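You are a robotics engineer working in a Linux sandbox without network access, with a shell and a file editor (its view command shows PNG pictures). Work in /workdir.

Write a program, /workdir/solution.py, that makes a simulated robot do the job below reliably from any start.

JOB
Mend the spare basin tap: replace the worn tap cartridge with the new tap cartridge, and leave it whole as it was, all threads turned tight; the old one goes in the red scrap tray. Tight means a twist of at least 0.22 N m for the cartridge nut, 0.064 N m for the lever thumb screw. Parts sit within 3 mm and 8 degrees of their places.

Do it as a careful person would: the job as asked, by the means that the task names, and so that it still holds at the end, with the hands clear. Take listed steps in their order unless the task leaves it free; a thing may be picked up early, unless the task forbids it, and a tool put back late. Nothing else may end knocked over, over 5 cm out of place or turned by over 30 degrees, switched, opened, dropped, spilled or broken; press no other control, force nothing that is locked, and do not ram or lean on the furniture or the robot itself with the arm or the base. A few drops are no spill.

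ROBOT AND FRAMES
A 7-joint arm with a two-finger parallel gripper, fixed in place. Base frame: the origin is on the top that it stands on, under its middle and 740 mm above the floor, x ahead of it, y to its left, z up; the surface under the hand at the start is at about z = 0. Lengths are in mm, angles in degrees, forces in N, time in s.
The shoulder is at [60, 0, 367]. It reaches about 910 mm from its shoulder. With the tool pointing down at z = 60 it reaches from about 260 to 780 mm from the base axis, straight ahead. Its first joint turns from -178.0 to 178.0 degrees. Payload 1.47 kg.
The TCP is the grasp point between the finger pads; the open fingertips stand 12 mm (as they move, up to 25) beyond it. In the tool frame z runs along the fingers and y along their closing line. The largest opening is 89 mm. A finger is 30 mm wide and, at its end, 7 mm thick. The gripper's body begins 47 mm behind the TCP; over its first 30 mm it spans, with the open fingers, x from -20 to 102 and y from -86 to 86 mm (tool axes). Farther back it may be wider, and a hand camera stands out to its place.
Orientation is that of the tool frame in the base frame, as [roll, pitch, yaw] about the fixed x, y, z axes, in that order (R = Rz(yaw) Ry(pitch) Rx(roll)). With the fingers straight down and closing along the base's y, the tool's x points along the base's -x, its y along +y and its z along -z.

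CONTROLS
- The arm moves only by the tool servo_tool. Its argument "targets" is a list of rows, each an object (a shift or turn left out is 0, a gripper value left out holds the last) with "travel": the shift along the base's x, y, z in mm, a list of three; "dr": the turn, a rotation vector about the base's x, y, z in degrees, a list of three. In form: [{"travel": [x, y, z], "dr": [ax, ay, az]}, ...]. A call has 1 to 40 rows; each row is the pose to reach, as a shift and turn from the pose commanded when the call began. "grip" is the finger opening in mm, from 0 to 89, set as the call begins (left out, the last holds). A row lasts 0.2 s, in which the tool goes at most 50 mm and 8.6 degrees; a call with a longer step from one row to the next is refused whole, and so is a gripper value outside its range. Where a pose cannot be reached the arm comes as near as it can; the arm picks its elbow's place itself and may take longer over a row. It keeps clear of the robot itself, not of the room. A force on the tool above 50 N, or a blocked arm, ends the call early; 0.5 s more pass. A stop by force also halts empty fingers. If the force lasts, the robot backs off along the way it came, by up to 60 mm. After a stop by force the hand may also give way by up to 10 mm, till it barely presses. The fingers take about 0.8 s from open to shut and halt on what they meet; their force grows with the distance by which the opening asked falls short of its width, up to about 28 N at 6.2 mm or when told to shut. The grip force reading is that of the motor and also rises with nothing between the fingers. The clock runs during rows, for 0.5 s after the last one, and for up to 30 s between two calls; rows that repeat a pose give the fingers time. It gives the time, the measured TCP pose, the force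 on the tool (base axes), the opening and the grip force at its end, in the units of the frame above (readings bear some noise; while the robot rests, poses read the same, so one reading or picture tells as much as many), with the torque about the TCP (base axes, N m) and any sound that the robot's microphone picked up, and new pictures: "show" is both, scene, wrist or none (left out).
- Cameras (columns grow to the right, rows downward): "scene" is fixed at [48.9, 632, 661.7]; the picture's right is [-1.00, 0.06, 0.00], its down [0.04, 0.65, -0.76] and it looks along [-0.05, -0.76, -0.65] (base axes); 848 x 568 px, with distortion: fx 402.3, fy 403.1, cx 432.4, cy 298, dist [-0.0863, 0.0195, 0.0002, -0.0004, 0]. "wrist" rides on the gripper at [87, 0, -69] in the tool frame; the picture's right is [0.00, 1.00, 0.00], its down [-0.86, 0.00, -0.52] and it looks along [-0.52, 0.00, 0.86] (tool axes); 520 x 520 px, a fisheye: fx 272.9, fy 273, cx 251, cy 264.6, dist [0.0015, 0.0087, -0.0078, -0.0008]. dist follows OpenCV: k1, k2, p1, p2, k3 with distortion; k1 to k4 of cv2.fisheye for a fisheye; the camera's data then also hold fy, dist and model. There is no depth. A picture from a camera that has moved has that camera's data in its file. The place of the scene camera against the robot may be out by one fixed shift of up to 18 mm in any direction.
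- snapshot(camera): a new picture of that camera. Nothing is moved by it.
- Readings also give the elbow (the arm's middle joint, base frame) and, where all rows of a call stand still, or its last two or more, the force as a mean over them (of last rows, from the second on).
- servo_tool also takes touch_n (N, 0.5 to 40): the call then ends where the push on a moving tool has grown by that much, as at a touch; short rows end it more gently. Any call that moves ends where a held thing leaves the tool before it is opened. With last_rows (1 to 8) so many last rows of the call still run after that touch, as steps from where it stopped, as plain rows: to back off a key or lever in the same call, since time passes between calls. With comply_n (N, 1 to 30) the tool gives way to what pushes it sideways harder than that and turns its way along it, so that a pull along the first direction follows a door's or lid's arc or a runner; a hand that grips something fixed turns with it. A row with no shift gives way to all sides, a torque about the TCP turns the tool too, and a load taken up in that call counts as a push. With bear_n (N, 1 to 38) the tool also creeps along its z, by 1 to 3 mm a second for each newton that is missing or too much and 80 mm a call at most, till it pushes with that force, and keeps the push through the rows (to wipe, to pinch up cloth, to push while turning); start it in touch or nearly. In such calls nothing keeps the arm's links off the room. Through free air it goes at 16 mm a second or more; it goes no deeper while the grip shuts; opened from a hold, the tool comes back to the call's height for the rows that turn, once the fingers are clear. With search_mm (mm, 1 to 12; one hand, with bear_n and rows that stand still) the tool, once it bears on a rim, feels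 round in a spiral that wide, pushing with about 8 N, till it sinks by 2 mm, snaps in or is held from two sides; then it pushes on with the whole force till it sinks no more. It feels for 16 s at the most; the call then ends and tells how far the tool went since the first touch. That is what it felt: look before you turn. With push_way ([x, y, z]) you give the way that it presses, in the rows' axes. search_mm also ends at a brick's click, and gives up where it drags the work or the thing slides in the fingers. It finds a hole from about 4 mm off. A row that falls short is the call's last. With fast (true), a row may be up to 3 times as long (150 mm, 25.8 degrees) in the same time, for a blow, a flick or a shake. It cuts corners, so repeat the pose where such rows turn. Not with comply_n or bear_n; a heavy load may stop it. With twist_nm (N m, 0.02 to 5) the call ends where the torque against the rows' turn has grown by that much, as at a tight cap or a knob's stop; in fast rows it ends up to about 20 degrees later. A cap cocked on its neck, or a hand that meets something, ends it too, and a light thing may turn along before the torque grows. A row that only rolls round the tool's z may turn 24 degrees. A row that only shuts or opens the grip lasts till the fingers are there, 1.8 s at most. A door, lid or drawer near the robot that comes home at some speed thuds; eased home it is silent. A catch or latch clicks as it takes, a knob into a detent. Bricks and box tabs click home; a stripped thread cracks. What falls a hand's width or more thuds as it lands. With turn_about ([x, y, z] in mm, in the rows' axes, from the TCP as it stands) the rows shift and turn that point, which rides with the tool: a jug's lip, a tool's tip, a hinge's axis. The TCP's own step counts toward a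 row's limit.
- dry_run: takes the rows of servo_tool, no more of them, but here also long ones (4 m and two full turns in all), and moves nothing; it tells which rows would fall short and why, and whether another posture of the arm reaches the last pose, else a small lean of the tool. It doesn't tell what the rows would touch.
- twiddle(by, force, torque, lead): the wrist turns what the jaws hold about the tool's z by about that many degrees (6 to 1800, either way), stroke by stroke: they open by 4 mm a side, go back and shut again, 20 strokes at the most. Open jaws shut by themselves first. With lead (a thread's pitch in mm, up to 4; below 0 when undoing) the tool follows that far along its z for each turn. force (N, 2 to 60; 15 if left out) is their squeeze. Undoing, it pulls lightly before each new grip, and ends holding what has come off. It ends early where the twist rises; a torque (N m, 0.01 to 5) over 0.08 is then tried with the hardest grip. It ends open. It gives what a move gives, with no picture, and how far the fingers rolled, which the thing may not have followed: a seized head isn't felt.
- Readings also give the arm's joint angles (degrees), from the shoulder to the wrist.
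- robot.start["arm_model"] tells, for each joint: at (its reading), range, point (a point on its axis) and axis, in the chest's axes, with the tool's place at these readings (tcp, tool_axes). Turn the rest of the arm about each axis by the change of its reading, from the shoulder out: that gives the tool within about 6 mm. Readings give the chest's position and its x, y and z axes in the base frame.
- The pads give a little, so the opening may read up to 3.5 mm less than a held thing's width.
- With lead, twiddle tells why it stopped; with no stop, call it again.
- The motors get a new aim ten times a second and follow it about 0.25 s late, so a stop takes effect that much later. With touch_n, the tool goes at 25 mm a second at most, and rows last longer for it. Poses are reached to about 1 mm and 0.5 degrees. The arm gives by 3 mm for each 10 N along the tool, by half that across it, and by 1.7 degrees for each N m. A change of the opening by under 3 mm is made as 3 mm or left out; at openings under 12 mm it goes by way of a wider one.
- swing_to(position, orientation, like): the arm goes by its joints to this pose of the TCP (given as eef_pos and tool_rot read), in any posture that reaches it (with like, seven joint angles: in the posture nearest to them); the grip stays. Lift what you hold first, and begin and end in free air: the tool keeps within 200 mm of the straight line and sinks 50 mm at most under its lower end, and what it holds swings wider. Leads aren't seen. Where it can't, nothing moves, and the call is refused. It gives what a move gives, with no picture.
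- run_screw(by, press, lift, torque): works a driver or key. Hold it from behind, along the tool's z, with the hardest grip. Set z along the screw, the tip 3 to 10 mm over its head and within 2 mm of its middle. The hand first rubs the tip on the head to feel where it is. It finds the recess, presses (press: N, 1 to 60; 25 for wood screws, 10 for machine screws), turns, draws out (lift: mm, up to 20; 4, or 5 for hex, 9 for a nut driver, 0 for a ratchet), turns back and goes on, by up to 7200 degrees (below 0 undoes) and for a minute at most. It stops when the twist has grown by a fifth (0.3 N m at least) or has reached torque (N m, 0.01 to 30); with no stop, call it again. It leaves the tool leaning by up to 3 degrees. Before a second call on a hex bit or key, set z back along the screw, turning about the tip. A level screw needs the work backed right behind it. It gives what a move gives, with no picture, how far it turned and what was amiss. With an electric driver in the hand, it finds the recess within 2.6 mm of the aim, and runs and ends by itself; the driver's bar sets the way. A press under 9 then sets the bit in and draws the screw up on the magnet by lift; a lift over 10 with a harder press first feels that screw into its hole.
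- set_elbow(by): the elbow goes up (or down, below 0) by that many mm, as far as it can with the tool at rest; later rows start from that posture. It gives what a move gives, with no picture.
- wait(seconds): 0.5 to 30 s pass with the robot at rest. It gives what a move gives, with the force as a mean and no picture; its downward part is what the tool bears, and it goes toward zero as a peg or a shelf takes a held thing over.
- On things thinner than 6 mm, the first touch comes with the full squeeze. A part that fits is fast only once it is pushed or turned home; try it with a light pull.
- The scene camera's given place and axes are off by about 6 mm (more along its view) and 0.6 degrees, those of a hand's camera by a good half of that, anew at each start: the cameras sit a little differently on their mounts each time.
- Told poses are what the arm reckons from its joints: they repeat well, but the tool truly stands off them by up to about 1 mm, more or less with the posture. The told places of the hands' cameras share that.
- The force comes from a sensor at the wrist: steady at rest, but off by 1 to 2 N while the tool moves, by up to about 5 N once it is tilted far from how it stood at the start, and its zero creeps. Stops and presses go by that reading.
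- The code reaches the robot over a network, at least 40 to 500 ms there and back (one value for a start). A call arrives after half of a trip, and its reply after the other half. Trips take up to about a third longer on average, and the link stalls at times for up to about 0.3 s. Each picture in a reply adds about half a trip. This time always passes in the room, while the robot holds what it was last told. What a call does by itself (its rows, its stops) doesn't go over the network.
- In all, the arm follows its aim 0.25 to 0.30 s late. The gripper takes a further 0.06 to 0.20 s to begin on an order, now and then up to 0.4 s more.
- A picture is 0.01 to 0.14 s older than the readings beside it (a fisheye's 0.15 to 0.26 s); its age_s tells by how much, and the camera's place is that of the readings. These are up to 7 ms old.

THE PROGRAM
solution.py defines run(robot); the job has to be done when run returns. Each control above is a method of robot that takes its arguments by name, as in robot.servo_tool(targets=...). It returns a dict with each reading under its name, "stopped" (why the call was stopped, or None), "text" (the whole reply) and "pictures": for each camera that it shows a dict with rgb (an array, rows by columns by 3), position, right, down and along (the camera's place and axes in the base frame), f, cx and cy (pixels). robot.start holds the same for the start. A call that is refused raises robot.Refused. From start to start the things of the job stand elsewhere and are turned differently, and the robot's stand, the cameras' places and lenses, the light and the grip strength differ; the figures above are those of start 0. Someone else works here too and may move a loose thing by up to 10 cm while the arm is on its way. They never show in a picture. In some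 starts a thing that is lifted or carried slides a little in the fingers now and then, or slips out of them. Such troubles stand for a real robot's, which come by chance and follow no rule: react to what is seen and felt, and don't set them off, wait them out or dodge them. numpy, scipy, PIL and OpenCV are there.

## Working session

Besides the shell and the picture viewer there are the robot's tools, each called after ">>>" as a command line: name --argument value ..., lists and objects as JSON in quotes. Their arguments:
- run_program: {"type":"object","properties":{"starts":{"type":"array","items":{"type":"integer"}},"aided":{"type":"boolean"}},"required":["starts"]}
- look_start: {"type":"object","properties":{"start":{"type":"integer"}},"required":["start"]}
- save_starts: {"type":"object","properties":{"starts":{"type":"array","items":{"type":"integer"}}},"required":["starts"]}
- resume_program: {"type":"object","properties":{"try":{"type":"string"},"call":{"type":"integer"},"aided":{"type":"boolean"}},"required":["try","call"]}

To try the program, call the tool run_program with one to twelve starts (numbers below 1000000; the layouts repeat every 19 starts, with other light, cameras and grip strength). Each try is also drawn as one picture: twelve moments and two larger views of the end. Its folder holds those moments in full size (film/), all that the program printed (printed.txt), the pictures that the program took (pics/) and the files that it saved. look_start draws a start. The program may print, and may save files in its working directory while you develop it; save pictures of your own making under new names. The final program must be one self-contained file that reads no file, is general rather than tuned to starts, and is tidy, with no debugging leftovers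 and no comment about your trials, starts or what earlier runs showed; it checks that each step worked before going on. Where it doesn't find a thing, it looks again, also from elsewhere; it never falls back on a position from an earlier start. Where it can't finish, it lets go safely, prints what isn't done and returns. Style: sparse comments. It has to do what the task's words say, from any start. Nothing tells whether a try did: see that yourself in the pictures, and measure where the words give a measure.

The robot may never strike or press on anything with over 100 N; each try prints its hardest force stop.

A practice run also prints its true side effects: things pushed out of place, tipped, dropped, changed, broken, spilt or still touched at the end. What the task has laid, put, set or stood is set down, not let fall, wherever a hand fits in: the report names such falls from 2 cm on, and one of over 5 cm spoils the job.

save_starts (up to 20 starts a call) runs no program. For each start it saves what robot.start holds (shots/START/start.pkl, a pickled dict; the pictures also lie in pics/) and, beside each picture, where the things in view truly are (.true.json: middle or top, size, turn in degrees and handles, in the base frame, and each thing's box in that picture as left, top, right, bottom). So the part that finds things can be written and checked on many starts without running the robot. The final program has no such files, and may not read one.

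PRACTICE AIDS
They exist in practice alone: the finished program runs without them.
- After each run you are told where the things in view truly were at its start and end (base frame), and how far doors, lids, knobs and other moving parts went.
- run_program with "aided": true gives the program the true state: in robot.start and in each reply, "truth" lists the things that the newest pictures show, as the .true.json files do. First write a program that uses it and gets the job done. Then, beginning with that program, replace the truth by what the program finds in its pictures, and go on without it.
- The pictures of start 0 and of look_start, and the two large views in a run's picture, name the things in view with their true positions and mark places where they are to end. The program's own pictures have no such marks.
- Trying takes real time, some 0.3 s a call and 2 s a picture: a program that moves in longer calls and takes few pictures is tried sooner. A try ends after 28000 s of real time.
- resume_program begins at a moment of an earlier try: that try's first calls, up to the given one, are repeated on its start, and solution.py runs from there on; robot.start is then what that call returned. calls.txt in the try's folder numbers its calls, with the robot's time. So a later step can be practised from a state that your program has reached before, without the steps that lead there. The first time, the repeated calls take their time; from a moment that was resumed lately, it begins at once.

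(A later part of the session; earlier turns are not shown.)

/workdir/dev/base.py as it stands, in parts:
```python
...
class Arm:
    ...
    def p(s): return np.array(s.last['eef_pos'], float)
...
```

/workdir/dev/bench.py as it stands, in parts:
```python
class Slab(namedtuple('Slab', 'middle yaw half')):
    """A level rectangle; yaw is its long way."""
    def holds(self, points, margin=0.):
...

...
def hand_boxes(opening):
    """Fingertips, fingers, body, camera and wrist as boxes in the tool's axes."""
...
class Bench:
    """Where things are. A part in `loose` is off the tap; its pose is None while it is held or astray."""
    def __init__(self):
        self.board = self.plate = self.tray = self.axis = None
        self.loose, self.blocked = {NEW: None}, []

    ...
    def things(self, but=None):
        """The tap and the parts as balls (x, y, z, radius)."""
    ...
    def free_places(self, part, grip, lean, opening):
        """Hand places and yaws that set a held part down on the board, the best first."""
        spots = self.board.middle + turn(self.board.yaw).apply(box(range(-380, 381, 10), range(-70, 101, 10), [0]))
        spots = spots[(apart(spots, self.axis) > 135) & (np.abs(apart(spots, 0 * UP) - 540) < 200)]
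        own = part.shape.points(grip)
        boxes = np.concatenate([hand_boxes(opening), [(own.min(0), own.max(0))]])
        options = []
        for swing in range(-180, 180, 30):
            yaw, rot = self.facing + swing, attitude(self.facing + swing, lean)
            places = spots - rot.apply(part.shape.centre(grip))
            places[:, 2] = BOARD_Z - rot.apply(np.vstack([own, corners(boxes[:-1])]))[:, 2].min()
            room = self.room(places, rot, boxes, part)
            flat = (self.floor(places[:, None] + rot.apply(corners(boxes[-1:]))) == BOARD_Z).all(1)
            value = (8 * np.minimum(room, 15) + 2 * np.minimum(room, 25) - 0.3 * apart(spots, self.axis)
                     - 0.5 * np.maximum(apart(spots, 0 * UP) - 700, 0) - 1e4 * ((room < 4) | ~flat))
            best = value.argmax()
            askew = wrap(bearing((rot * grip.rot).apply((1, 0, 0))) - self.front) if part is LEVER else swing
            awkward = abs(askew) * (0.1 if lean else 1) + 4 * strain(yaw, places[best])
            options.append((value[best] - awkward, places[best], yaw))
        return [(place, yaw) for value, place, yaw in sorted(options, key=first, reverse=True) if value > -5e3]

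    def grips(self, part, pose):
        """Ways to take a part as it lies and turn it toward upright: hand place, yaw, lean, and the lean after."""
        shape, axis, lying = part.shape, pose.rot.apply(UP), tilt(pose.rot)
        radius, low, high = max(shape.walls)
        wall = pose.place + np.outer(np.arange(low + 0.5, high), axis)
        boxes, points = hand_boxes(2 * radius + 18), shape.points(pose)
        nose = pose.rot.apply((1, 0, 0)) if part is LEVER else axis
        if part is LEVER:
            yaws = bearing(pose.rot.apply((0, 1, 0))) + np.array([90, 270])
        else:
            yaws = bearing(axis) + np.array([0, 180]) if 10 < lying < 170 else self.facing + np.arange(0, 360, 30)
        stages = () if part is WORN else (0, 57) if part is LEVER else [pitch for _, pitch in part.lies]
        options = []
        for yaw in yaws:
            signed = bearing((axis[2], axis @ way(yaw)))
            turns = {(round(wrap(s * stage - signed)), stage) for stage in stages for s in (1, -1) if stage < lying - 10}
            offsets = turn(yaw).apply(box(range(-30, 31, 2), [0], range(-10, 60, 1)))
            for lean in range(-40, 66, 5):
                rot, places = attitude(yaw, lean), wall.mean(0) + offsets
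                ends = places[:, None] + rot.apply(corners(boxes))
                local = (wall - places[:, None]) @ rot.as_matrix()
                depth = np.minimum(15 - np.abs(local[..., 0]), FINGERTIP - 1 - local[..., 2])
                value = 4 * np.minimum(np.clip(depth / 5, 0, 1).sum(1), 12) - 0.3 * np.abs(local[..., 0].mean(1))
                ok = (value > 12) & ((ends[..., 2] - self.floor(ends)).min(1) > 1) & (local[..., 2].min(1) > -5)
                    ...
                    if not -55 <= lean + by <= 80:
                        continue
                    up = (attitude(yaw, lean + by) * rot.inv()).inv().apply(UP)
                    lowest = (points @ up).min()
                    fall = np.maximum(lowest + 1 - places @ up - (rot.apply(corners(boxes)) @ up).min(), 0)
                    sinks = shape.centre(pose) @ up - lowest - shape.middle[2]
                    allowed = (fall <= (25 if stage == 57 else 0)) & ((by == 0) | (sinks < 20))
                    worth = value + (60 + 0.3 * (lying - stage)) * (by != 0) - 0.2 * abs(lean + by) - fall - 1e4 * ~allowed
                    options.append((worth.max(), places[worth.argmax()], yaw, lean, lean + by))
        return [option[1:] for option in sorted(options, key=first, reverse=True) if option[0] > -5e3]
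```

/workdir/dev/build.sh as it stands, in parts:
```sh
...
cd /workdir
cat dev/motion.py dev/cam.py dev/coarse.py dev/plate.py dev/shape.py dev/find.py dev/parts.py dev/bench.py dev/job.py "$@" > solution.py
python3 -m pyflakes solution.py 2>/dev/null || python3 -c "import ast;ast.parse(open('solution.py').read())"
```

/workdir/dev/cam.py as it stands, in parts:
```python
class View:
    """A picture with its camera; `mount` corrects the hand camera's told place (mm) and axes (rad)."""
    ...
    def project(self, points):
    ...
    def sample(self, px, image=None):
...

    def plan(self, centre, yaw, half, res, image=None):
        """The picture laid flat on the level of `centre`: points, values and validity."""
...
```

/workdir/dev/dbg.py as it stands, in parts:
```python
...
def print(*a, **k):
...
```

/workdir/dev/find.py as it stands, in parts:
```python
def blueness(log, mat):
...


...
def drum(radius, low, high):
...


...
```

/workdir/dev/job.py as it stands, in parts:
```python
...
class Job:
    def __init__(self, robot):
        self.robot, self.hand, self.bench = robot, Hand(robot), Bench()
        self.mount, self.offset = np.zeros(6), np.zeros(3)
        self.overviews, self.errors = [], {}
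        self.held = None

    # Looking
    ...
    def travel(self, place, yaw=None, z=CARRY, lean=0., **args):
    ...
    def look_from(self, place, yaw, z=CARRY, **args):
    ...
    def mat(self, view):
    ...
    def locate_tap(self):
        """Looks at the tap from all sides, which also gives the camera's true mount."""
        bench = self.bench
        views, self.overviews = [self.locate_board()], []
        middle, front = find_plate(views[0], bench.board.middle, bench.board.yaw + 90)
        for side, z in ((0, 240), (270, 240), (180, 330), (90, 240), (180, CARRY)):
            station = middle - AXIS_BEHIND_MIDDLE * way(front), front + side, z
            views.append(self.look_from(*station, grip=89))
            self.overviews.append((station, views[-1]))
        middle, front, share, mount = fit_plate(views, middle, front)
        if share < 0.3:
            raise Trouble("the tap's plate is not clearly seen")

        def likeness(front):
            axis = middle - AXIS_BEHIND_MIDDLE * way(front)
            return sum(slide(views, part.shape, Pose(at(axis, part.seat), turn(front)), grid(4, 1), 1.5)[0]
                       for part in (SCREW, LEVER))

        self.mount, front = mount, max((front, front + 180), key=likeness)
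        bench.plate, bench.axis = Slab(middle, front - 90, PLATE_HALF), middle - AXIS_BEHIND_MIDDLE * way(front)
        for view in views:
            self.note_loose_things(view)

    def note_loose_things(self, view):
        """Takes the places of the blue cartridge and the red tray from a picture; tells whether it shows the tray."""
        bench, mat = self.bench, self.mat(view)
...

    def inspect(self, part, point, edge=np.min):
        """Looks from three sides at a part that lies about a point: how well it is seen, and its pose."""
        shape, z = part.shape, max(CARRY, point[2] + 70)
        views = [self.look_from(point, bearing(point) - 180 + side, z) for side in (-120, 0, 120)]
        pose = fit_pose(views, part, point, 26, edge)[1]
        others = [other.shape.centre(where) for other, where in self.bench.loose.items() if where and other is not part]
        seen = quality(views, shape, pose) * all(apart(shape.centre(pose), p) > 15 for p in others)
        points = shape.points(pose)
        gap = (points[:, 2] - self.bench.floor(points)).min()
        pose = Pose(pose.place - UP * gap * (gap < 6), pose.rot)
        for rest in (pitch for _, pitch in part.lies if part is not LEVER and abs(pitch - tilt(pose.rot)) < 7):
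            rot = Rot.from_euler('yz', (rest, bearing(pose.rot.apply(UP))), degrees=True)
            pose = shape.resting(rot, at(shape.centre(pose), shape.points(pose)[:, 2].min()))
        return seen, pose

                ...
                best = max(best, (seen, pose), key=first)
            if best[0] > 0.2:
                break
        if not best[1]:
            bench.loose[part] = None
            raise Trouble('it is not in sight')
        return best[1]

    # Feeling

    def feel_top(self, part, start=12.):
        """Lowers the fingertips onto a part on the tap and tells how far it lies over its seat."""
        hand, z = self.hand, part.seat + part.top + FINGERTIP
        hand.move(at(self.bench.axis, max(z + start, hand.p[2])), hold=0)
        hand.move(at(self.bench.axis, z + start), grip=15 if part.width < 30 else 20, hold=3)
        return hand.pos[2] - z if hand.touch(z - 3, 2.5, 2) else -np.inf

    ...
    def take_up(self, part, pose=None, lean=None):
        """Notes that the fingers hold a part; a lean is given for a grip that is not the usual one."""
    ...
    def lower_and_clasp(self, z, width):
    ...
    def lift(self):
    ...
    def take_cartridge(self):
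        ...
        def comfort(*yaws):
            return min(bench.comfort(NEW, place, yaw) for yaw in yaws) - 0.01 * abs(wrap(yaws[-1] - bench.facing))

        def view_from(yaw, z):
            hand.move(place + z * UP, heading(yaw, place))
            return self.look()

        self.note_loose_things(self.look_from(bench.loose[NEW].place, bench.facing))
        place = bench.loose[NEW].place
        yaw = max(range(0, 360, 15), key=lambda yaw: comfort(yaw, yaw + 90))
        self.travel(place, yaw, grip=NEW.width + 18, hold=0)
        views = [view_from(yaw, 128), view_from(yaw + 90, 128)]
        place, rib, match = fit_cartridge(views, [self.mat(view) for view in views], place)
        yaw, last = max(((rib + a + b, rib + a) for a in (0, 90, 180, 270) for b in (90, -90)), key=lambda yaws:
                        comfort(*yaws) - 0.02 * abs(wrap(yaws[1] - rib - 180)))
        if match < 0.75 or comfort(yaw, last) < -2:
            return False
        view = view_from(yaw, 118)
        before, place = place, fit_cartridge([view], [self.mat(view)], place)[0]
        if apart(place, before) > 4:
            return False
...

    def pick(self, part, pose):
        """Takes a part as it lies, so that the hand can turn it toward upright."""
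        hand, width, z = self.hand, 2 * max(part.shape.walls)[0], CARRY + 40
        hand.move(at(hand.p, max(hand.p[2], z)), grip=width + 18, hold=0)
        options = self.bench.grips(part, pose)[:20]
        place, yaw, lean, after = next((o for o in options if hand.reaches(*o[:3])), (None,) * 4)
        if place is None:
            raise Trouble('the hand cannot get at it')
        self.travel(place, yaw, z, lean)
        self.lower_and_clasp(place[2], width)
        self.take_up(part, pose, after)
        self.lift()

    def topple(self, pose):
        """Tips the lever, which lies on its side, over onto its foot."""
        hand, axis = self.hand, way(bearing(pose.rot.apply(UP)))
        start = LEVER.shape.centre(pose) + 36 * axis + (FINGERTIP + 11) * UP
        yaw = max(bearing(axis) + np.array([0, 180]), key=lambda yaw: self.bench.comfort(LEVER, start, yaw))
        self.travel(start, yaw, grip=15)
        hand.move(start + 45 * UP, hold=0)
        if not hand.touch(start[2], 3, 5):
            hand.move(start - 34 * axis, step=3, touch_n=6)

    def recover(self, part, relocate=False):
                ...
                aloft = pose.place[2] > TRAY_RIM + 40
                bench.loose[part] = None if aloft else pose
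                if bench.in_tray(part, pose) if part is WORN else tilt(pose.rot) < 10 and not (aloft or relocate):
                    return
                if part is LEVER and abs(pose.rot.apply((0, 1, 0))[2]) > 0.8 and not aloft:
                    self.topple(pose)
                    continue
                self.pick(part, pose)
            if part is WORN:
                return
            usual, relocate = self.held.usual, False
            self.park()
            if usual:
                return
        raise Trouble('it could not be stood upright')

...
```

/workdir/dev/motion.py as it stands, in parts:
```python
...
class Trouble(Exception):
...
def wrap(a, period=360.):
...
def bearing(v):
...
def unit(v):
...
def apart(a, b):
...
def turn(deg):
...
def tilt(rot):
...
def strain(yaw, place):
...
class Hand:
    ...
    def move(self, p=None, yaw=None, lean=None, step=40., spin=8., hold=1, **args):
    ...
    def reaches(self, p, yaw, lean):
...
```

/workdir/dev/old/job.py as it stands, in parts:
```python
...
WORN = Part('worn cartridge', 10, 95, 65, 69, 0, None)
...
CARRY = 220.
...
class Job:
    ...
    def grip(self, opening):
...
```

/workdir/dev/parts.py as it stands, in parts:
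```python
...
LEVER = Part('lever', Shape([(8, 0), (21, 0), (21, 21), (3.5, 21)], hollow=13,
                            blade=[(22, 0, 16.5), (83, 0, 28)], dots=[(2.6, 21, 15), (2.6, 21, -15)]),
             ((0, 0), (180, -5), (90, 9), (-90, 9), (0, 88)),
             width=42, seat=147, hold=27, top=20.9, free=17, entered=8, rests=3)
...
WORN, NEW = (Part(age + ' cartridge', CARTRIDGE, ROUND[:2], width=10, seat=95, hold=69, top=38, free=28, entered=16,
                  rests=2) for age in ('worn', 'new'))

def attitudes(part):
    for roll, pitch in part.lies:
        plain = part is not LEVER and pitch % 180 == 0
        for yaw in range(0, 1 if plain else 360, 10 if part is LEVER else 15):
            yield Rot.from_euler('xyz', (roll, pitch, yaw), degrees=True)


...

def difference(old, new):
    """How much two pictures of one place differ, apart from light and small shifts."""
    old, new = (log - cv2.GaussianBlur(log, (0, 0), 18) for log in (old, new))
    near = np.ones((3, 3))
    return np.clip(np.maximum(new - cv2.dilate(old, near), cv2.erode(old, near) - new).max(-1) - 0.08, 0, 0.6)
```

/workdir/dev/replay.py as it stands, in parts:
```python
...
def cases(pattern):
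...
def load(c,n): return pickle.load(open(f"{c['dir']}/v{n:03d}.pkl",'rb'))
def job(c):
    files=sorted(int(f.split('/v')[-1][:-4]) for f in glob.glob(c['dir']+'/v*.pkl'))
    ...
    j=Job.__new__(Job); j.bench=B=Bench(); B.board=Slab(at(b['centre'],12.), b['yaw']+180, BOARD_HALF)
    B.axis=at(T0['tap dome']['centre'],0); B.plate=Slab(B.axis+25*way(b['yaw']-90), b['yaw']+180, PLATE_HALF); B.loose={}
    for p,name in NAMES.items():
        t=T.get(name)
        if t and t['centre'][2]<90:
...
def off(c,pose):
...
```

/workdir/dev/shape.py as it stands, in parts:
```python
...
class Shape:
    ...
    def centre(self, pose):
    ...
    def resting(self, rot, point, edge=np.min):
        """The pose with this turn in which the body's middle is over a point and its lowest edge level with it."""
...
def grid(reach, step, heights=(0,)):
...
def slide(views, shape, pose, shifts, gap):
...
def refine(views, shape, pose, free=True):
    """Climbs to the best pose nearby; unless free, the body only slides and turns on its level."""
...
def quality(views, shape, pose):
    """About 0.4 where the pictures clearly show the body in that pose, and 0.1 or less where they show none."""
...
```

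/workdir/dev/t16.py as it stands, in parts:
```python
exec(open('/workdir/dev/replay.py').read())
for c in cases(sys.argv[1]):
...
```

View /tmp/m.png

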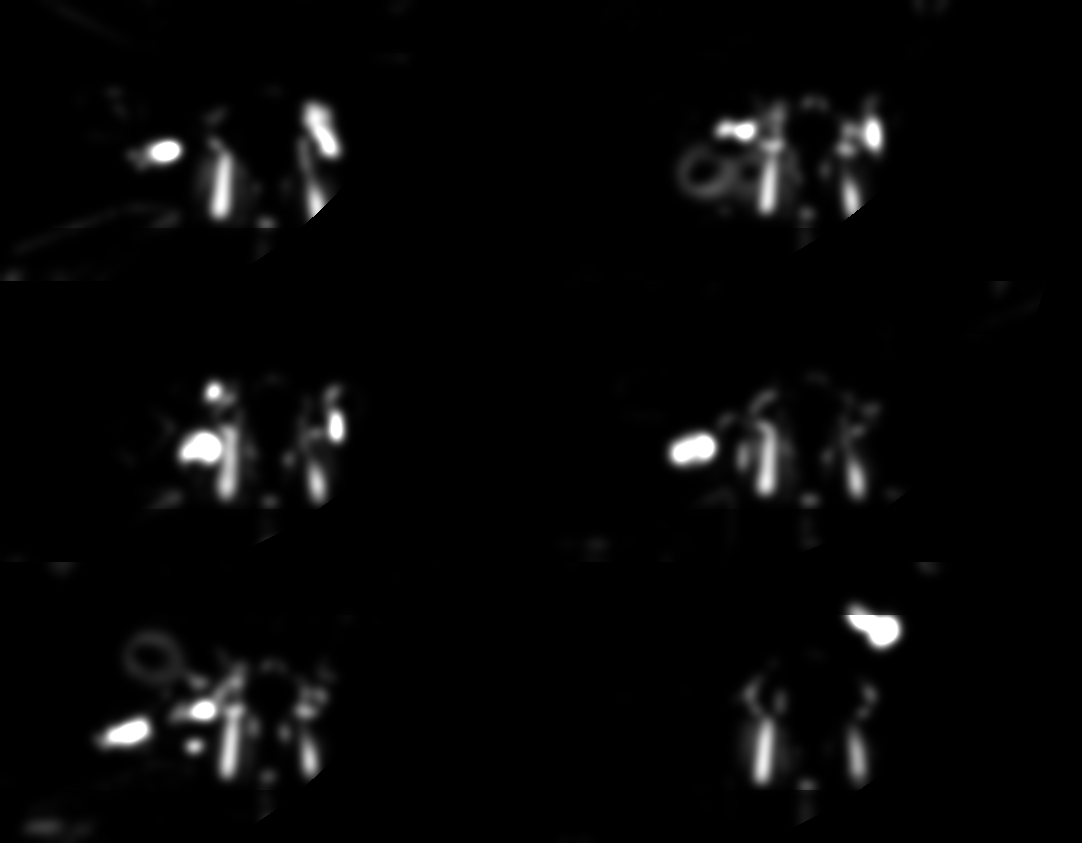

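```bash
cd /workdir; python3 - <<'EOF'
s=open('dev/parts.py').read()
a=s.index("def attitudes(part):"); b=s.index("def difference(")
s=s[:a]+'''def attitudes(part, leaning):
    """The ways in which a part may lie on a level floor, or lean on something."""
    lies = part.lies
    if leaning and part is LEVER:
        lies = [(roll, pitch) for roll in range(0, 360, 30) for pitch in (-20, 0, 20)]
    elif leaning:
        lies = [(0, pitch) for pitch in range(20, 180, 25)]
    for roll, pitch in lies:
        plain = part is not LEVER and pitch % 180 == 0
        for yaw in range(0, 1 if plain else 360, 10 if part is LEVER else 15):
            yield Rot.from_euler('xyz', (roll, pitch, yaw), degrees=True)


def fit_pose(views, part, point, reach, edge=np.min, leaning=False):
    """Score and pose of a part within reach of a point that is level with its lowest (or highest) edge."""
    shifts = grid(reach, 2., (-1.,))
    found = sorted((slide(views, part.shape, part.shape.resting(rot, point, edge), shifts, 2.)
                    for rot in attitudes(part, leaning)), key=first)
    return max((refine(views, part.shape, pose) for _, pose in found[-5:]), key=first)


'''+s[b:]
open('dev/parts.py','w').write(s)

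s=open('dev/job.py').read()
a=s.index("    def inspect(self"); b=s.index("    # Feeling")
s=s[:a]+'''    def mistaken(self, views, part, pose):
        """Tells whether the colour speaks against a part, or another one is seen to stand in that place."""
        inside = pose.place + pose.rot.apply(drum(8, 10, 20))
        blue = np.mean([blueness(view.sample(view.project(inside)), self.mat(view)) for view in views])
        near = [(other.shape, where) for other, where in self.bench.loose.items()
                if where and other is not part and apart(other.shape.centre(where), part.shape.centre(pose)) < 15]
        return (blue > 0.4) != (part is NEW) or any(
            quality(views, shape, slide(views, shape, where, grid(4, 1), 1.5)[1]) > 0.15 for shape, where in near)

    def inspect(self, part, point, edge=np.min):
        """Looks from three sides at a part that lies about a point: how well it is seen, and its pose."""
        bench, shape, z = self.bench, part.shape, max(CARRY, point[2] + 70)
        views = [self.look_from(point, bearing(point) - 180 + side, z) for side in (-120, 0, 120)]
        score, pose = fit_pose(views, part, point, 26, edge)
        if quality(views, shape, pose) < 0.2:
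            foot = at(point, bench.floor(point + grid(30, 30)).min()) if edge is np.min else point
            pose = max((score, pose), fit_pose(views, part, foot, 26, edge, leaning=True), key=first)[1]
        seen = 0. if self.mistaken(views, part, pose) else quality(views, shape, pose)
        points = shape.points(pose)
        floor = bench.floor(points)
        gap, slack = (points[:, 2] - floor).min(), 7 if np.ptp(floor) else 14
        pose = Pose(pose.place - UP * gap * (gap < 6), pose.rot)
        for rest in (pitch for _, pitch in part.lies if part is not LEVER and abs(pitch - tilt(pose.rot)) < slack):
            rot = Rot.from_euler('yz', (rest, bearing(pose.rot.apply(UP))), degrees=True)
            pose = shape.resting(rot, at(shape.centre(pose), shape.points(pose)[:, 2].min()))
        return seen, pose

    def survey(self, part):
        """Looks over the board again: the pictures, points on it, and how much at each speaks for the part."""
        bench, views, signs = self.bench, [], 0.
        level = at(bench.board.middle, BOARD_Z) + part.shape.middle
        for station, before in self.overviews[:4]:
            view = self.look_from(*station, grip=89)
            self.note_loose_things(view)
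            (points, new, ok), (_, old, _) = (v.plan(level, bench.board.yaw, (540, 280), 2) for v in (view, before))
            sign = difference(old, new) * np.where(hidden(view, points, self.things_at_first), 0.2, 1)
            sign = blueness(new, self.mat(view)) / 2 if part is NEW else sign
            signs = signs + cv2.GaussianBlur(sign * ok * ~hidden(view, points, bench.things(part)), (0, 0), 5)
            views.append(view)
        return views, points, signs * np.where(bench.board.holds(points, -20), 1, 0.4) * (apart(points, 0 * UP) < 850)

    def search(self, part):
        bench, shape = self.bench, part.shape
        views, points, signs = self.survey(part)
        guesses, left = [], signs.copy()
        while len(guesses) < 8 and left.max() > max(0.03, 0.1 * signs.max()):
            spot = points.reshape(-1, 3)[left.argmax()]
            left[apart(points, spot) < 30] = 0
            guesses.append(fit_pose(views, part, at(spot, bench.floor(spot)), 20))
        best = (0.12, None)
        for point in (shape.centre(pose) for _, pose in sorted(guesses, key=first, reverse=True)[:4]):
            seen, pose = self.inspect(part, at(point, bench.floor(point)))
            if signs[apart(points, shape.centre(pose)) < 15].max(initial=0) > 0.03:
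                best = max(best, (seen, pose), key=first)
            if best[0] > 0.2:
                break
        if not best[1]:
            bench.loose[part] = None
            raise Trouble('it is not in sight')
        return best[1]

'''+s[b:]
s=s.replace('''        for view in views:
            self.note_loose_things(view)

''','''        for view in views:
            self.note_loose_things(view)
        self.things_at_first = bench.things()

''')
s=s.replace("        self.overviews, self.errors = [], {}\n        self.held = None\n","        self.overviews, self.errors = [], {}\n        self.held = self.things_at_first = None\n")
open('dev/job.py','w').write(s)

s=open('dev/parts.py').read()
s+='''

def hidden(view, points, balls):
    """Which of the points lie in line with one of the balls (x, y, z, radius)."""
    rays, middles = unit(points - view.origin), balls[:, :3] - view.origin
    return ((middles ** 2).sum(1) - (rays @ middles.T) ** 2 < (balls[:, 3] + 4) ** 2).any(-1)
'''
open('dev/parts.py','w').write(s)

s=open('dev/replay.py').read()
s=s.replace("B.loose={}\n","B.loose={NEW:Pose(at(T0['new tap cartridge']['centre'],12),turn(0))}; j.things_at_first=B.things(); B.loose={}\n")
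open('dev/replay.py','w').write(s)
EOF
cat > dev/t17.py <<'EOF'
exec(open('/workdir/dev/replay.py').read())
for c in cases(sys.argv[1]):
    j=job(c); part=c['part']; C=np.array(c['t']['centre'],float)
    _s=j.survey; S=_s(part); j.survey=lambda p: S
    trip=[c['ins'][i:i+3] for i in range(0,len(c['ins'])-2,3)]
    logs=[]
    def inspect(part,point,edge=np.min):
        t=min(trip,key=lambda t: apart(load(c,t[0])['p'],point)); d=apart(load(c,t[0])['p'],point)
        if d>110: logs.append('far%d'%apart(point,C)); return 0,Pose(point,turn(0))
        it=iter(t); j.look_from=lambda *a,**k: View(load(c,next(it))['pic'],j.mount)
        r=Job.inspect(j,part,point,edge); logs.append('%.2f@%d t%d'%(r[0],off(c,r[1]),tilt(r[1].rot))); return r
    j.inspect=inspect; t=time.time()
    try: pose=j.search(part); res='off %.1f tilt %d'%(off(c,pose),tilt(pose.rot))
    except Trouble as e: res='FAIL'
    print(c['dir'][-7:],c['views'][0],part.name,'t',c['t']['tilt'],res,logs,'%.0fs'%(time.time()-t),flush=True)
EOF
(python3 dev/t17.py '017_start5[0-5]' > /tmp/o1.txt 2>&1 &) ; python3 dev/t17.py '017_start5[6-9]' > /tmp/o2.txt 2>&1; sleep 100; cat /tmp/o1.txt /tmp/o2.txt
```

```text
start50 79 thumb screw t 30 off 2.0 tilt 29 ['0.40@1 t29'] 2s
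start50 111 thumb screw t 0 off 1.3 tilt 0 ['0.32@1 t0'] 3s
start51 178 worn cartridge t 90 off 2.5 tilt 89 ['0.23@2 t89'] 13s
start52 287 dome t 0 off 2.9 tilt 0 ['0.23@2 t0'] 18s
start53 79 thumb screw t 30 off 2.0 tilt 29 ['0.35@1 t29'] 2s
start53 114 thumb screw t 0 off 1.8 tilt 0 ['0.34@1 t0'] 3s
start53 229 cartridge nut t 0 off 1.6 tilt 0 ['0.42@1 t0'] 13s
start53 263 worn cartridge t 80 off 4.5 tilt 78 ['0.25@4 t78'] 12s
start53 368 dome t 0 off 1.6 tilt 0 ['0.20@1 t0'] 18s
start54 94 lever t 179 off 2.8 tilt 177 ['0.26@2 t177'] 45s
start54 126 lever t 175 off 3.7 tilt 172 ['0.26@3 t172'] 45s
start54 161 lever t 175 off 4.3 tilt 173 ['0.27@4 t173'] 50s
start55 274 lever t 39 off 7.4 tilt 34 ['0.20@7 t34'] 80s
start56 82 thumb screw t 90 off 0.6 tilt 30 ['0.21@0 t30'] 2s
start56 117 thumb screw t 90 off 2.0 tilt 90 ['0.23@1 t90'] 2s
start56 150 thumb screw t 31 off 3.0 tilt 30 ['0.39@2 t30'] 2s
start56 183 thumb screw t 0 off 1.0 tilt 0 ['0.28@0 t0'] 3s
start56 224 thumb screw t 30 off 2.6 tilt 29 ['0.38@2 t29'] 2s
start56 290 thumb screw t 30 off 1.3 tilt 30 ['0.39@1 t30'] 2s
start56 358 thumb screw t 30 off 1.5 tilt 30 ['0.37@1 t30'] 2s
start56 692 thumb screw t 0 off 1.7 tilt 0 ['0.30@1 t0'] 10s
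start56 831 new cartridge t 90 off 2.0 tilt 90 ['0.26@2 t90'] 7s
start56 866 new cartridge t 0 off 1.9 tilt 0 ['0.19@1 t0', '0.19@1 t0', '0.19@1 t0', '0.00@78 t0'] 24s
start56 914 new cartridge t 90 off 0.7 tilt 90 ['0.27@0 t90'] 6s
start56 948 new cartridge t 90 off 3.1 tilt 90 ['0.26@3 t90'] 7s
start56 982 new cartridge t 0 off 2.0 tilt 0 ['0.19@2 t0', '0.19@2 t0', '0.20@1 t0', '0.00@81 t0'] 24s
start56 1054 cartridge nut t 0 off 1.5 tilt 0 ['0.41@1 t0'] 13s
start56 1145 cartridge nut t 0 off 2.2 tilt 0 ['0.43@2 t0'] 12s
start57 94 lever t 1 off 5.0 tilt 2 ['0.34@4 t2'] 45s
start57 202 cartridge nut t 0 off 2.2 tilt 0 ['0.44@2 t0'] 14s
start57 237 worn cartridge t 0 off 0.6 tilt 0 ['0.00@127 t90', '0.19@0 t0', '0.19@0 t0', '0.00@127 t90'] 25s
start57 394 new cartridge t 90 off 1.7 tilt 89 ['0.29@1 t89'] 7s
start57 429 new cartridge t 0 off 2.4 tilt 0 ['0.21@2 t0'] 6s
start57 524 new cartridge t 0 off 2.6 tilt 0 ['0.20@2 t0', '0.20@2 t0'] 14s
start58 80 thumb screw t 30 off 3.2 tilt 29 ['0.35@3 t29'] 2s
start58 113 thumb screw t 0 off 2.1 tilt 0 ['0.29@2 t0'] 3s
start58 146 thumb screw t 30 off 1.4 tilt 30 ['0.36@1 t30'] 2s
start58 194 thumb screw t 0 off 3.9 tilt 0 ['0.31@3 t0'] 3s
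start58 242 dome t 90 off 3.8 tilt 90 ['0.00@312 t162', '0.00@312 t162', '0.16@4 t90', '0.16@3 t90'] 43s
start59 134 dome t 180 off 3.0 tilt 180 ['0.26@3 t180'] 17s
start59 171 dome t 90 off 3.2 tilt 90 ['0.16@3 t90', '0.16@3 t90', '0.16@3 t90', '0.16@3 t90'] 40s
start59 226 dome t 0 off 4.3 tilt 0 ['0.22@4 t0'] 16s
```

```bash
cd /workdir; cat > dev/t18.py <<'EOF'
exec(open('/workdir/dev/replay.py').read())
B=Bench(); B.board=Slab(np.array([550,0,12.]),-90,BOARD_HALF); B.axis=np.array([535,0,0.]); B.plate=Slab(B.axis+25*way(0),-90,PLATE_HALF)
B.tray=Slab(np.array([550,270,0.]),-90,TRAY_HALF)
B.loose={p:None for p in (SCREW,LEVER,DOME,NUT,NEW)}
def lying(part,c,yaw,pitch=90,floor=12): return part.shape.resting(Rot.from_euler('yz',(pitch,yaw),degrees=True),at(c,floor))
for part,r in ((NEW,12.5),(NUT,20.5),(DOME,24),(SCREW,10.8)):
    touch=np.sqrt(r*r-(r-10)**2)
    res=[]
    for name,c,yaw,pitch,fl in (('plate side',(560,85+touch),0,90,12),('plate side up',(560,85+r),0,0,12),('plate back',(495-touch,0),90,90,12),('tray side',(550,215-r),0,90,12),('tray side up',(550,215-r),0,0,12),('tap side',(535,27+r),0,90,22),('tap up',(535,27+r),0,0,22),('under spout',(590,0),90,90,22),('under spout2',(595,0),0,90,22),('tray mid',(550,270),0,90,16),('tray edge',(550,270+53-r),0,90,16),('tray corner up',(550+43-r,270+53-r),0,0,16)):
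        g=B.grips(part,lying(part,np.array(c),yaw,pitch,fl)); res.append('%s:%d'%(name,len(g)))
    print(part.name,res)
EOF
python3 dev/t18.py
```

```text
new cartridge ['plate side:0', 'plate side up:189', 'plate back:0', 'tray side:0', 'tray side up:247', 'tap side:0', 'tap up:48', 'under spout:17', 'under spout2:23', 'tray mid:51', 'tray edge:51', 'tray corner up:254']
cartridge nut ['plate side:49', 'plate side up:185', 'plate back:0', 'tray side:0', 'tray side up:125', 'tap side:0', 'tap up:39', 'under spout:0', 'under spout2:29', 'tray mid:50', 'tray edge:50', 'tray corner up:227']
dome ['plate side:51', 'plate side up:196', 'plate back:0', 'tray side:48', 'tray side up:246', 'tap side:0', 'tap up:50', 'under spout:0', 'under spout2:31', 'tray mid:51', 'tray edge:51', 'tray corner up:253']
thumb screw ['plate side:0', 'plate side up:85', 'plate back:0', 'tray side:0', 'tray side up:38', 'tap side:0', 'tap up:17', 'under spout:0', 'under spout2:34', 'tray mid:62', 'tray edge:62', 'tray corner up:133']
```

```bash
cd /workdir; python3 - <<'EOF'
s=open('dev/bench.py').read()
a=s.index("    def grips(self")
s=s[:a]+'''    def sides(self, part, pose):
        """Where the fingers can close on a part as it lies: yaw, width, points to cover, and the tilts to turn it to."""
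        shape, axis = part.shape, pose.rot.apply(UP)
        radius, low, high = max(shape.walls)
        wall = pose.place + np.outer(np.arange(low + 0.5, high), axis)
        stages = () if part is WORN else (0, 57) if part is LEVER else [pitch for _, pitch in part.lies]
        if part is LEVER:
            return [(bearing(pose.rot.apply((0, 1, 0))) + a, 2 * radius, wall, stages) for a in (90, 270)]
        if not 10 < tilt(pose.rot) < 170:
            return [(self.facing + a, 2 * radius, wall, stages) for a in range(0, 360, 30)]
        length, ends = np.ptp(shape.points(pose) @ way(bearing(axis))), shape.centre(pose) + box([0], [0], range(-4, 5))
        return ([(bearing(axis) + a, 2 * radius, wall, stages) for a in (0, 180)] +
                [(bearing(axis) + a, length, ends, ()) for a in (90, 270)])

    def grips(self, part, pose):
        """Ways to take a part and turn it toward upright, the best first: place, yaw, lean, the lean after, width."""
        shape, axis, lying, options = part.shape, pose.rot.apply(UP), tilt(pose.rot), []
        points, nose = shape.points(pose), pose.rot.apply((1, 0, 0)) if part is LEVER else axis
        for yaw, width, wall, stages in self.sides(part, pose):
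            boxes, signed = hand_boxes(width + 18), bearing((axis[2], axis @ way(yaw)))
'''+s[s.index("            turns = {(round"):]
s=s.replace("yaw, lean, lean + by))","yaw, lean, lean + by, width))")
s=s.replace('''            askew = wrap(bearing((rot * grip.rot).apply((1, 0, 0))) - self.front) if part is LEVER else swing
            awkward = abs(askew) * (0.1 if lean else 1) + 4 * strain(yaw, places[best])
            options.append((value[best] - awkward, places[best], yaw))
''','''            nose, awkward = bearing((rot * grip.rot).apply((1, 0, 0))), 4 * strain(yaw, places[best])
            if part is LEVER and tilt(rot * grip.rot) > 90:  # it is turned over best with its blade toward the robot
                awkward += abs(wrap(nose + 180 - bearing(spots[best])))
            else:
                awkward += abs(wrap(nose - self.front) if part is LEVER else swing) * (0.1 if lean else 1)
            options.append((value[best] - awkward, places[best], yaw))
''')
s=s.replace('''        options = []
        for swing in''','''        options, cost = [], 0.3 * apart(spots, self.axis) + 0.5 * np.maximum(apart(spots, 0 * UP) - 700, 0)
        cost += sum(25 * (apart(spots, spot) < 50) for spot in self.awkward)
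        for swing in''')
s=s.replace('''            value = (8 * np.minimum(room, 15) + 2 * np.minimum(room, 25) - 0.3 * apart(spots, self.axis)
                     - 0.5 * np.maximum(apart(spots, 0 * UP) - 700, 0) - 1e4 * ((room < 4) | ~flat))
''','''            value = 8 * np.minimum(room, 15) + 2 * np.minimum(room, 25) - cost - 1e4 * ((room < 4) | ~flat)
''')
s=s.replace("self.loose, self.blocked = {NEW: None}, []","self.loose, self.blocked, self.awkward = {NEW: None}, [], []")
open('dev/bench.py','w').write(s)

s=open('dev/job.py').read()
a=s.index("    def pick(self"); b=s.index("    def topple(")
s=s[:a]+'''    def pick(self, part, pose):
        """Takes a part as it lies, so that the hand can turn it toward upright."""
        hand, z = self.hand, CARRY + 40
        hand.move(at(hand.p, max(hand.p[2], z)), hold=0)
        options = self.bench.grips(part, pose)
        place, yaw, lean, after, width = next((o for o in options[:40] if hand.reaches(*o[:3])), (None,) * 5)
        if place is None:
            raise Trouble('the hand cannot get at it')
        if lean == after:
            self.bench.awkward.append(place)
        self.travel(place, yaw, z, lean, grip=width + 18)
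        self.lower_and_clasp(place[2], width)
        self.take_up(part, pose, after)
        self.lift()

'''+s[b:]
s=s.replace("            if part is WORN:\n                return\n","            if part is WORN and hand.load < 30:\n                return\n")
s=s.replace('''        yaw = max(range(0, 360, 15), key=lambda yaw: comfort(yaw, yaw + 90))
        self.travel(place, yaw, grip=NEW.width + 18, hold=0)
        views = [view_from(yaw, 128), view_from(yaw + 90, 128)]
''','''        yaw = max(range(0, 360, 15), key=lambda yaw: comfort(yaw - 60, yaw + 60, yaw))
        self.travel(place, yaw - 60, grip=NEW.width + 18, hold=0)
        views = [view_from(yaw + side, 128) for side in (-60, 0, 60)]
''')
open('dev/job.py','w').write(s)
EOF
python3 dev/t18.py; sed -n '/def free_places/,$p' dev/bench.py
```

```text
new cartridge ['plate side:22', 'plate side up:189', 'plate back:5', 'tray side:38', 'tray side up:247', 'tap side:11', 'tap up:48', 'under spout:22', 'under spout2:23', 'tray mid:51', 'tray edge:51', 'tray corner up:254']
cartridge nut ['plate side:74', 'plate side up:185', 'plate back:5', 'tray side:40', 'tray side up:125', 'tap side:14', 'tap up:39', 'under spout:15', 'under spout2:29', 'tray mid:92', 'tray edge:93', 'tray corner up:227']
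dome ['plate side:77', 'plate side up:196', 'plate back:6', 'tray side:88', 'tray side up:246', 'tap side:15', 'tap up:50', 'under spout:16', 'under spout2:31', 'tray mid:93', 'tray edge:94', 'tray corner up:253']
thumb screw ['plate side:21', 'plate side up:85', 'plate back:5', 'tray side:27', 'tray side up:38', 'tap side:11', 'tap up:17', 'under spout:5', 'under spout2:34', 'tray mid:104', 'tray edge:64', 'tray corner up:133']
    def free_places(self, part, grip, lean, opening):
        """Hand places and yaws that set a held part down on the board, the best first."""
        spots = self.board.middle + turn(self.board.yaw).apply(box(range(-380, 381, 10), range(-70, 101, 10), [0]))
        spots = spots[(apart(spots, self.axis) > 135) & (np.abs(apart(spots, 0 * UP) - 540) < 200)]
        own = part.shape.points(grip)
        boxes = np.concatenate([hand_boxes(opening), [(own.min(0), own.max(0))]])
        options, cost = [], 0.3 * apart(spots, self.axis) + 0.5 * np.maximum(apart(spots, 0 * UP) - 700, 0)
        cost += sum(25 * (apart(spots, spot) < 50) for spot in self.awkward)
        for swing in range(-180, 180, 30):
            yaw, rot = self.facing + swing, attitude(self.facing + swing, lean)
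            places = spots - rot.apply(part.shape.centre(grip))
            places[:, 2] = BOARD_Z - rot.apply(np.vstack([own, corners(boxes[:-1])]))[:, 2].min()
            room = self.room(places, rot, boxes, part)
            flat = (self.floor(places[:, None] + rot.apply(corners(boxes[-1:]))) == BOARD_Z).all(1)
            value = 8 * np.minimum(room, 15) + 2 * np.minimum(room, 25) - cost - 1e4 * ((room < 4) | ~flat)
            best = value.argmax()
            nose, awkward = bearing((rot * grip.rot).apply((1, 0, 0))), 4 * strain(yaw, places[best])
            if part is LEVER and tilt(rot * grip.rot) > 90:  # it is turned over best with its blade toward the robot
                awkward += abs(wrap(nose + 180 - bearing(spots[best])))
            else:
                awkward += abs(wrap(nose - self.front) if part is LEVER else swing) * (0.1 if lean else 1)
            options.append((value[best] - awkward, places[best], yaw))
        return [(place, yaw) for value, place, yaw in sorted(options, key=first, reverse=True) if value > -5e3]

    def sides(self, part, pose):
        """Where the fingers can close on a part as it lies: yaw, width, points to cover, and the tilts to turn it to."""
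        shape, axis = part.shape, pose.rot.apply(UP)
        radius, low, high = max(shape.walls)
        wall = pose.place + np.outer(np.arange(low + 0.5, high), axis)
        stages = () if part is WORN else (0, 57) if part is LEVER else [pitch for _, pitch in part.lies]
        if part is LEVER:
            return [(bearing(pose.rot.apply((0, 1, 0))) + a, 2 * radius, wall, stages) for a in (90, 270)]
        if not 10 < tilt(pose.rot) < 170:
            return [(self.facing + a, 2 * radius, wall, stages) for a in range(0, 360, 30)]
        length, ends = np.ptp(shape.points(pose) @ way(bearing(axis))), shape.centre(pose) + box([0], [0], range(-4, 5))
        return ([(bearing(axis) + a, 2 * radius, wall, stages) for a in (0, 180)] +
                [(bearing(axis) + a, length, ends, ()) for a in (90, 270)])

    def grips(self, part, pose):
        """Ways to take a part and turn it toward upright, the best first: place, yaw, lean, the lean after, width."""
        shape, axis, lying, options = part.shape, pose.rot.apply(UP), tilt(pose.rot), []
        points, nose = shape.points(pose), pose.rot.apply((1, 0, 0)) if part is LEVER else axis
        for yaw, width, wall, stages in self.sides(part, pose):
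            boxes, signed = hand_boxes(width + 18), bearing((axis[2], axis @ way(yaw)))
            turns = {(round(wrap(s * stage - signed)), stage) for stage in stages for s in (1, -1) if stage < lying - 10}
            offsets = turn(yaw).apply(box(range(-30, 31, 2), [0], range(-10, 60, 1)))
            for lean in range(-40, 66, 5):
                rot, places = attitude(yaw, lean), wall.mean(0) + offsets
                ends = places[:, None] + rot.apply(corners(boxes))
                local = (wall - places[:, None]) @ rot.as_matrix()
                depth = np.minimum(15 - np.abs(local[..., 0]), FINGERTIP - 1 - local[..., 2])
                value = 4 * np.minimum(np.clip(depth / 5, 0, 1).sum(1), 12) - 0.3 * np.abs(local[..., 0].mean(1))
                ok = (value > 12) & ((ends[..., 2] - self.floor(ends)).min(1) > 1) & (local[..., 2].min(1) > -5)
                if not ok.any():
                    continue
                places, value = places[ok], value[ok] + 0.2 * offsets[ok, 2]
                room = self.room(places, rot, boxes, part)
                value += 6 * np.minimum(room, 5) - 1e4 * (room < -2) - 0.2 * abs(lean) - 3 * strain(yaw, pose.place)
                value += 10 * (nose @ way(yaw) < 0) - 0.01 * abs(wrap(yaw - self.facing))
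                for by, stage in turns | {(0, lying)}:
                    if not -55 <= lean + by <= 80:
                        continue
                    up = (attitude(yaw, lean + by) * rot.inv()).inv().apply(UP)
                    lowest = (points @ up).min()
                    fall = np.maximum(lowest + 1 - places @ up - (rot.apply(corners(boxes)) @ up).min(), 0)
                    sinks = shape.centre(pose) @ up - lowest - shape.middle[2]
                    allowed = (fall <= (25 if stage == 57 else 0)) & ((by == 0) | (sinks < 20))
                    worth = value + (60 + 0.3 * (lying - stage)) * (by != 0) - 0.2 * abs(lean + by) - fall - 1e4 * ~allowed
                    options.append((worth.max(), places[worth.argmax()], yaw, lean, lean + by, width))
        return [option[1:] for option in sorted(options, key=first, reverse=True) if option[0] > -5e3]
```

```bash
cd /workdir; ls; ls dev runs; cat dev/build.sh; wc -l dev/*.py
```

```text
dev
pics
runs
shots
solution.py
start0
dev:
a1.py
base.py
bench.py
build.sh
cam.py
cases.pkl
coarse.py
crop.py
dbg.py
ds.py
e1.py
e2.py
e3.py
e4.py
e5.py
e6.py
e7.py
e8.py
find.py
inject.py
job.py
mont.py
motion.py
old
parts.py
plate.py
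replay.py
shape.py
show.py
stats.py
t1.py
t10.py
t11.py
t12.py
t13.py
t14.py
t15.py
t16.py
t17.py
t18.py
t2.py
t3.py
t4.py
t5.py
t6.py
t7.py
t8.py
t9.py
x1.py
x2.py
x3.py

runs:
002_start4
003_start4
004_start4
005_start4
006_start4
007_start4
008_start4
009_start4
010_start4
011_start1
011_start13
011_start8
012_start0
012_start10
012_start11
012_start12
012_start14
012_start15
012_start2
012_start3
012_start5
012_start6
012_start7
012_start9
013_start0
013_start10
013_start2
013_start3
013_start5
013_start7
014_start19
014_start20
014_start21
014_start22
014_start23
014_start24
014_start26
014_start27
014_start28
014_start35
014_start36
014_start37
015_start0
016_start38
016_start39
016_start40
016_start41
016_start42
016_start43
016_start44
016_start45
016_start46
016_start47
016_start48
016_start49
017_start50
017_start51
017_start52
017_start53
017_start54
017_start55
017_start56
017_start57
017_start58
017_start59
017_start60
017_start61
018_start50
#!/bin/bash
cd /workdir
cat dev/motion.py dev/cam.py dev/coarse.py dev/plate.py dev/shape.py dev/find.py dev/parts.py dev/bench.py dev/job.py "$@" > solution.py
python3 -m pyflakes solution.py 2>/dev/null || python3 -c "import ast;ast.parse(open('solution.py').read())"
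    56 dev/a1.py
    41 dev/base.py
   147 dev/bench.py
    53 dev/cam.py
    59 dev/coarse.py
    16 dev/crop.py
    87 dev/dbg.py
    26 dev/ds.py
    12 dev/e1.py
    14 dev/e2.py
    21 dev/e3.py
    12 dev/e4.py
    25 dev/e5.py
    21 dev/e6.py
    26 dev/e7.py
    27 dev/e8.py
    64 dev/find.py
    32 dev/inject.py
   581 dev/job.py
     9 dev/mont.py
   150 dev/motion.py
    66 dev/parts.py
    41 dev/plate.py
    46 dev/replay.py
   109 dev/shape.py
    15 dev/show.py
    13 dev/stats.py
    13 dev/t1.py
    22 dev/t10.py
    29 dev/t11.py
    24 dev/t12.py
    16 dev/t13.py
    21 dev/t14.py
    17 dev/t15.py
     7 dev/t16.py
    15 dev/t17.py
    11 dev/t18.py
    11 dev/t2.py
    29 dev/t3.py
    22 dev/t4.py
    18 dev/t5.py
    15 dev/t6.py
    31 dev/t7.py
    19 dev/t8.py
    26 dev/t9.py
    49 dev/x1.py
    75 dev/x2.py
    10 dev/x3.py
  2249 total
```

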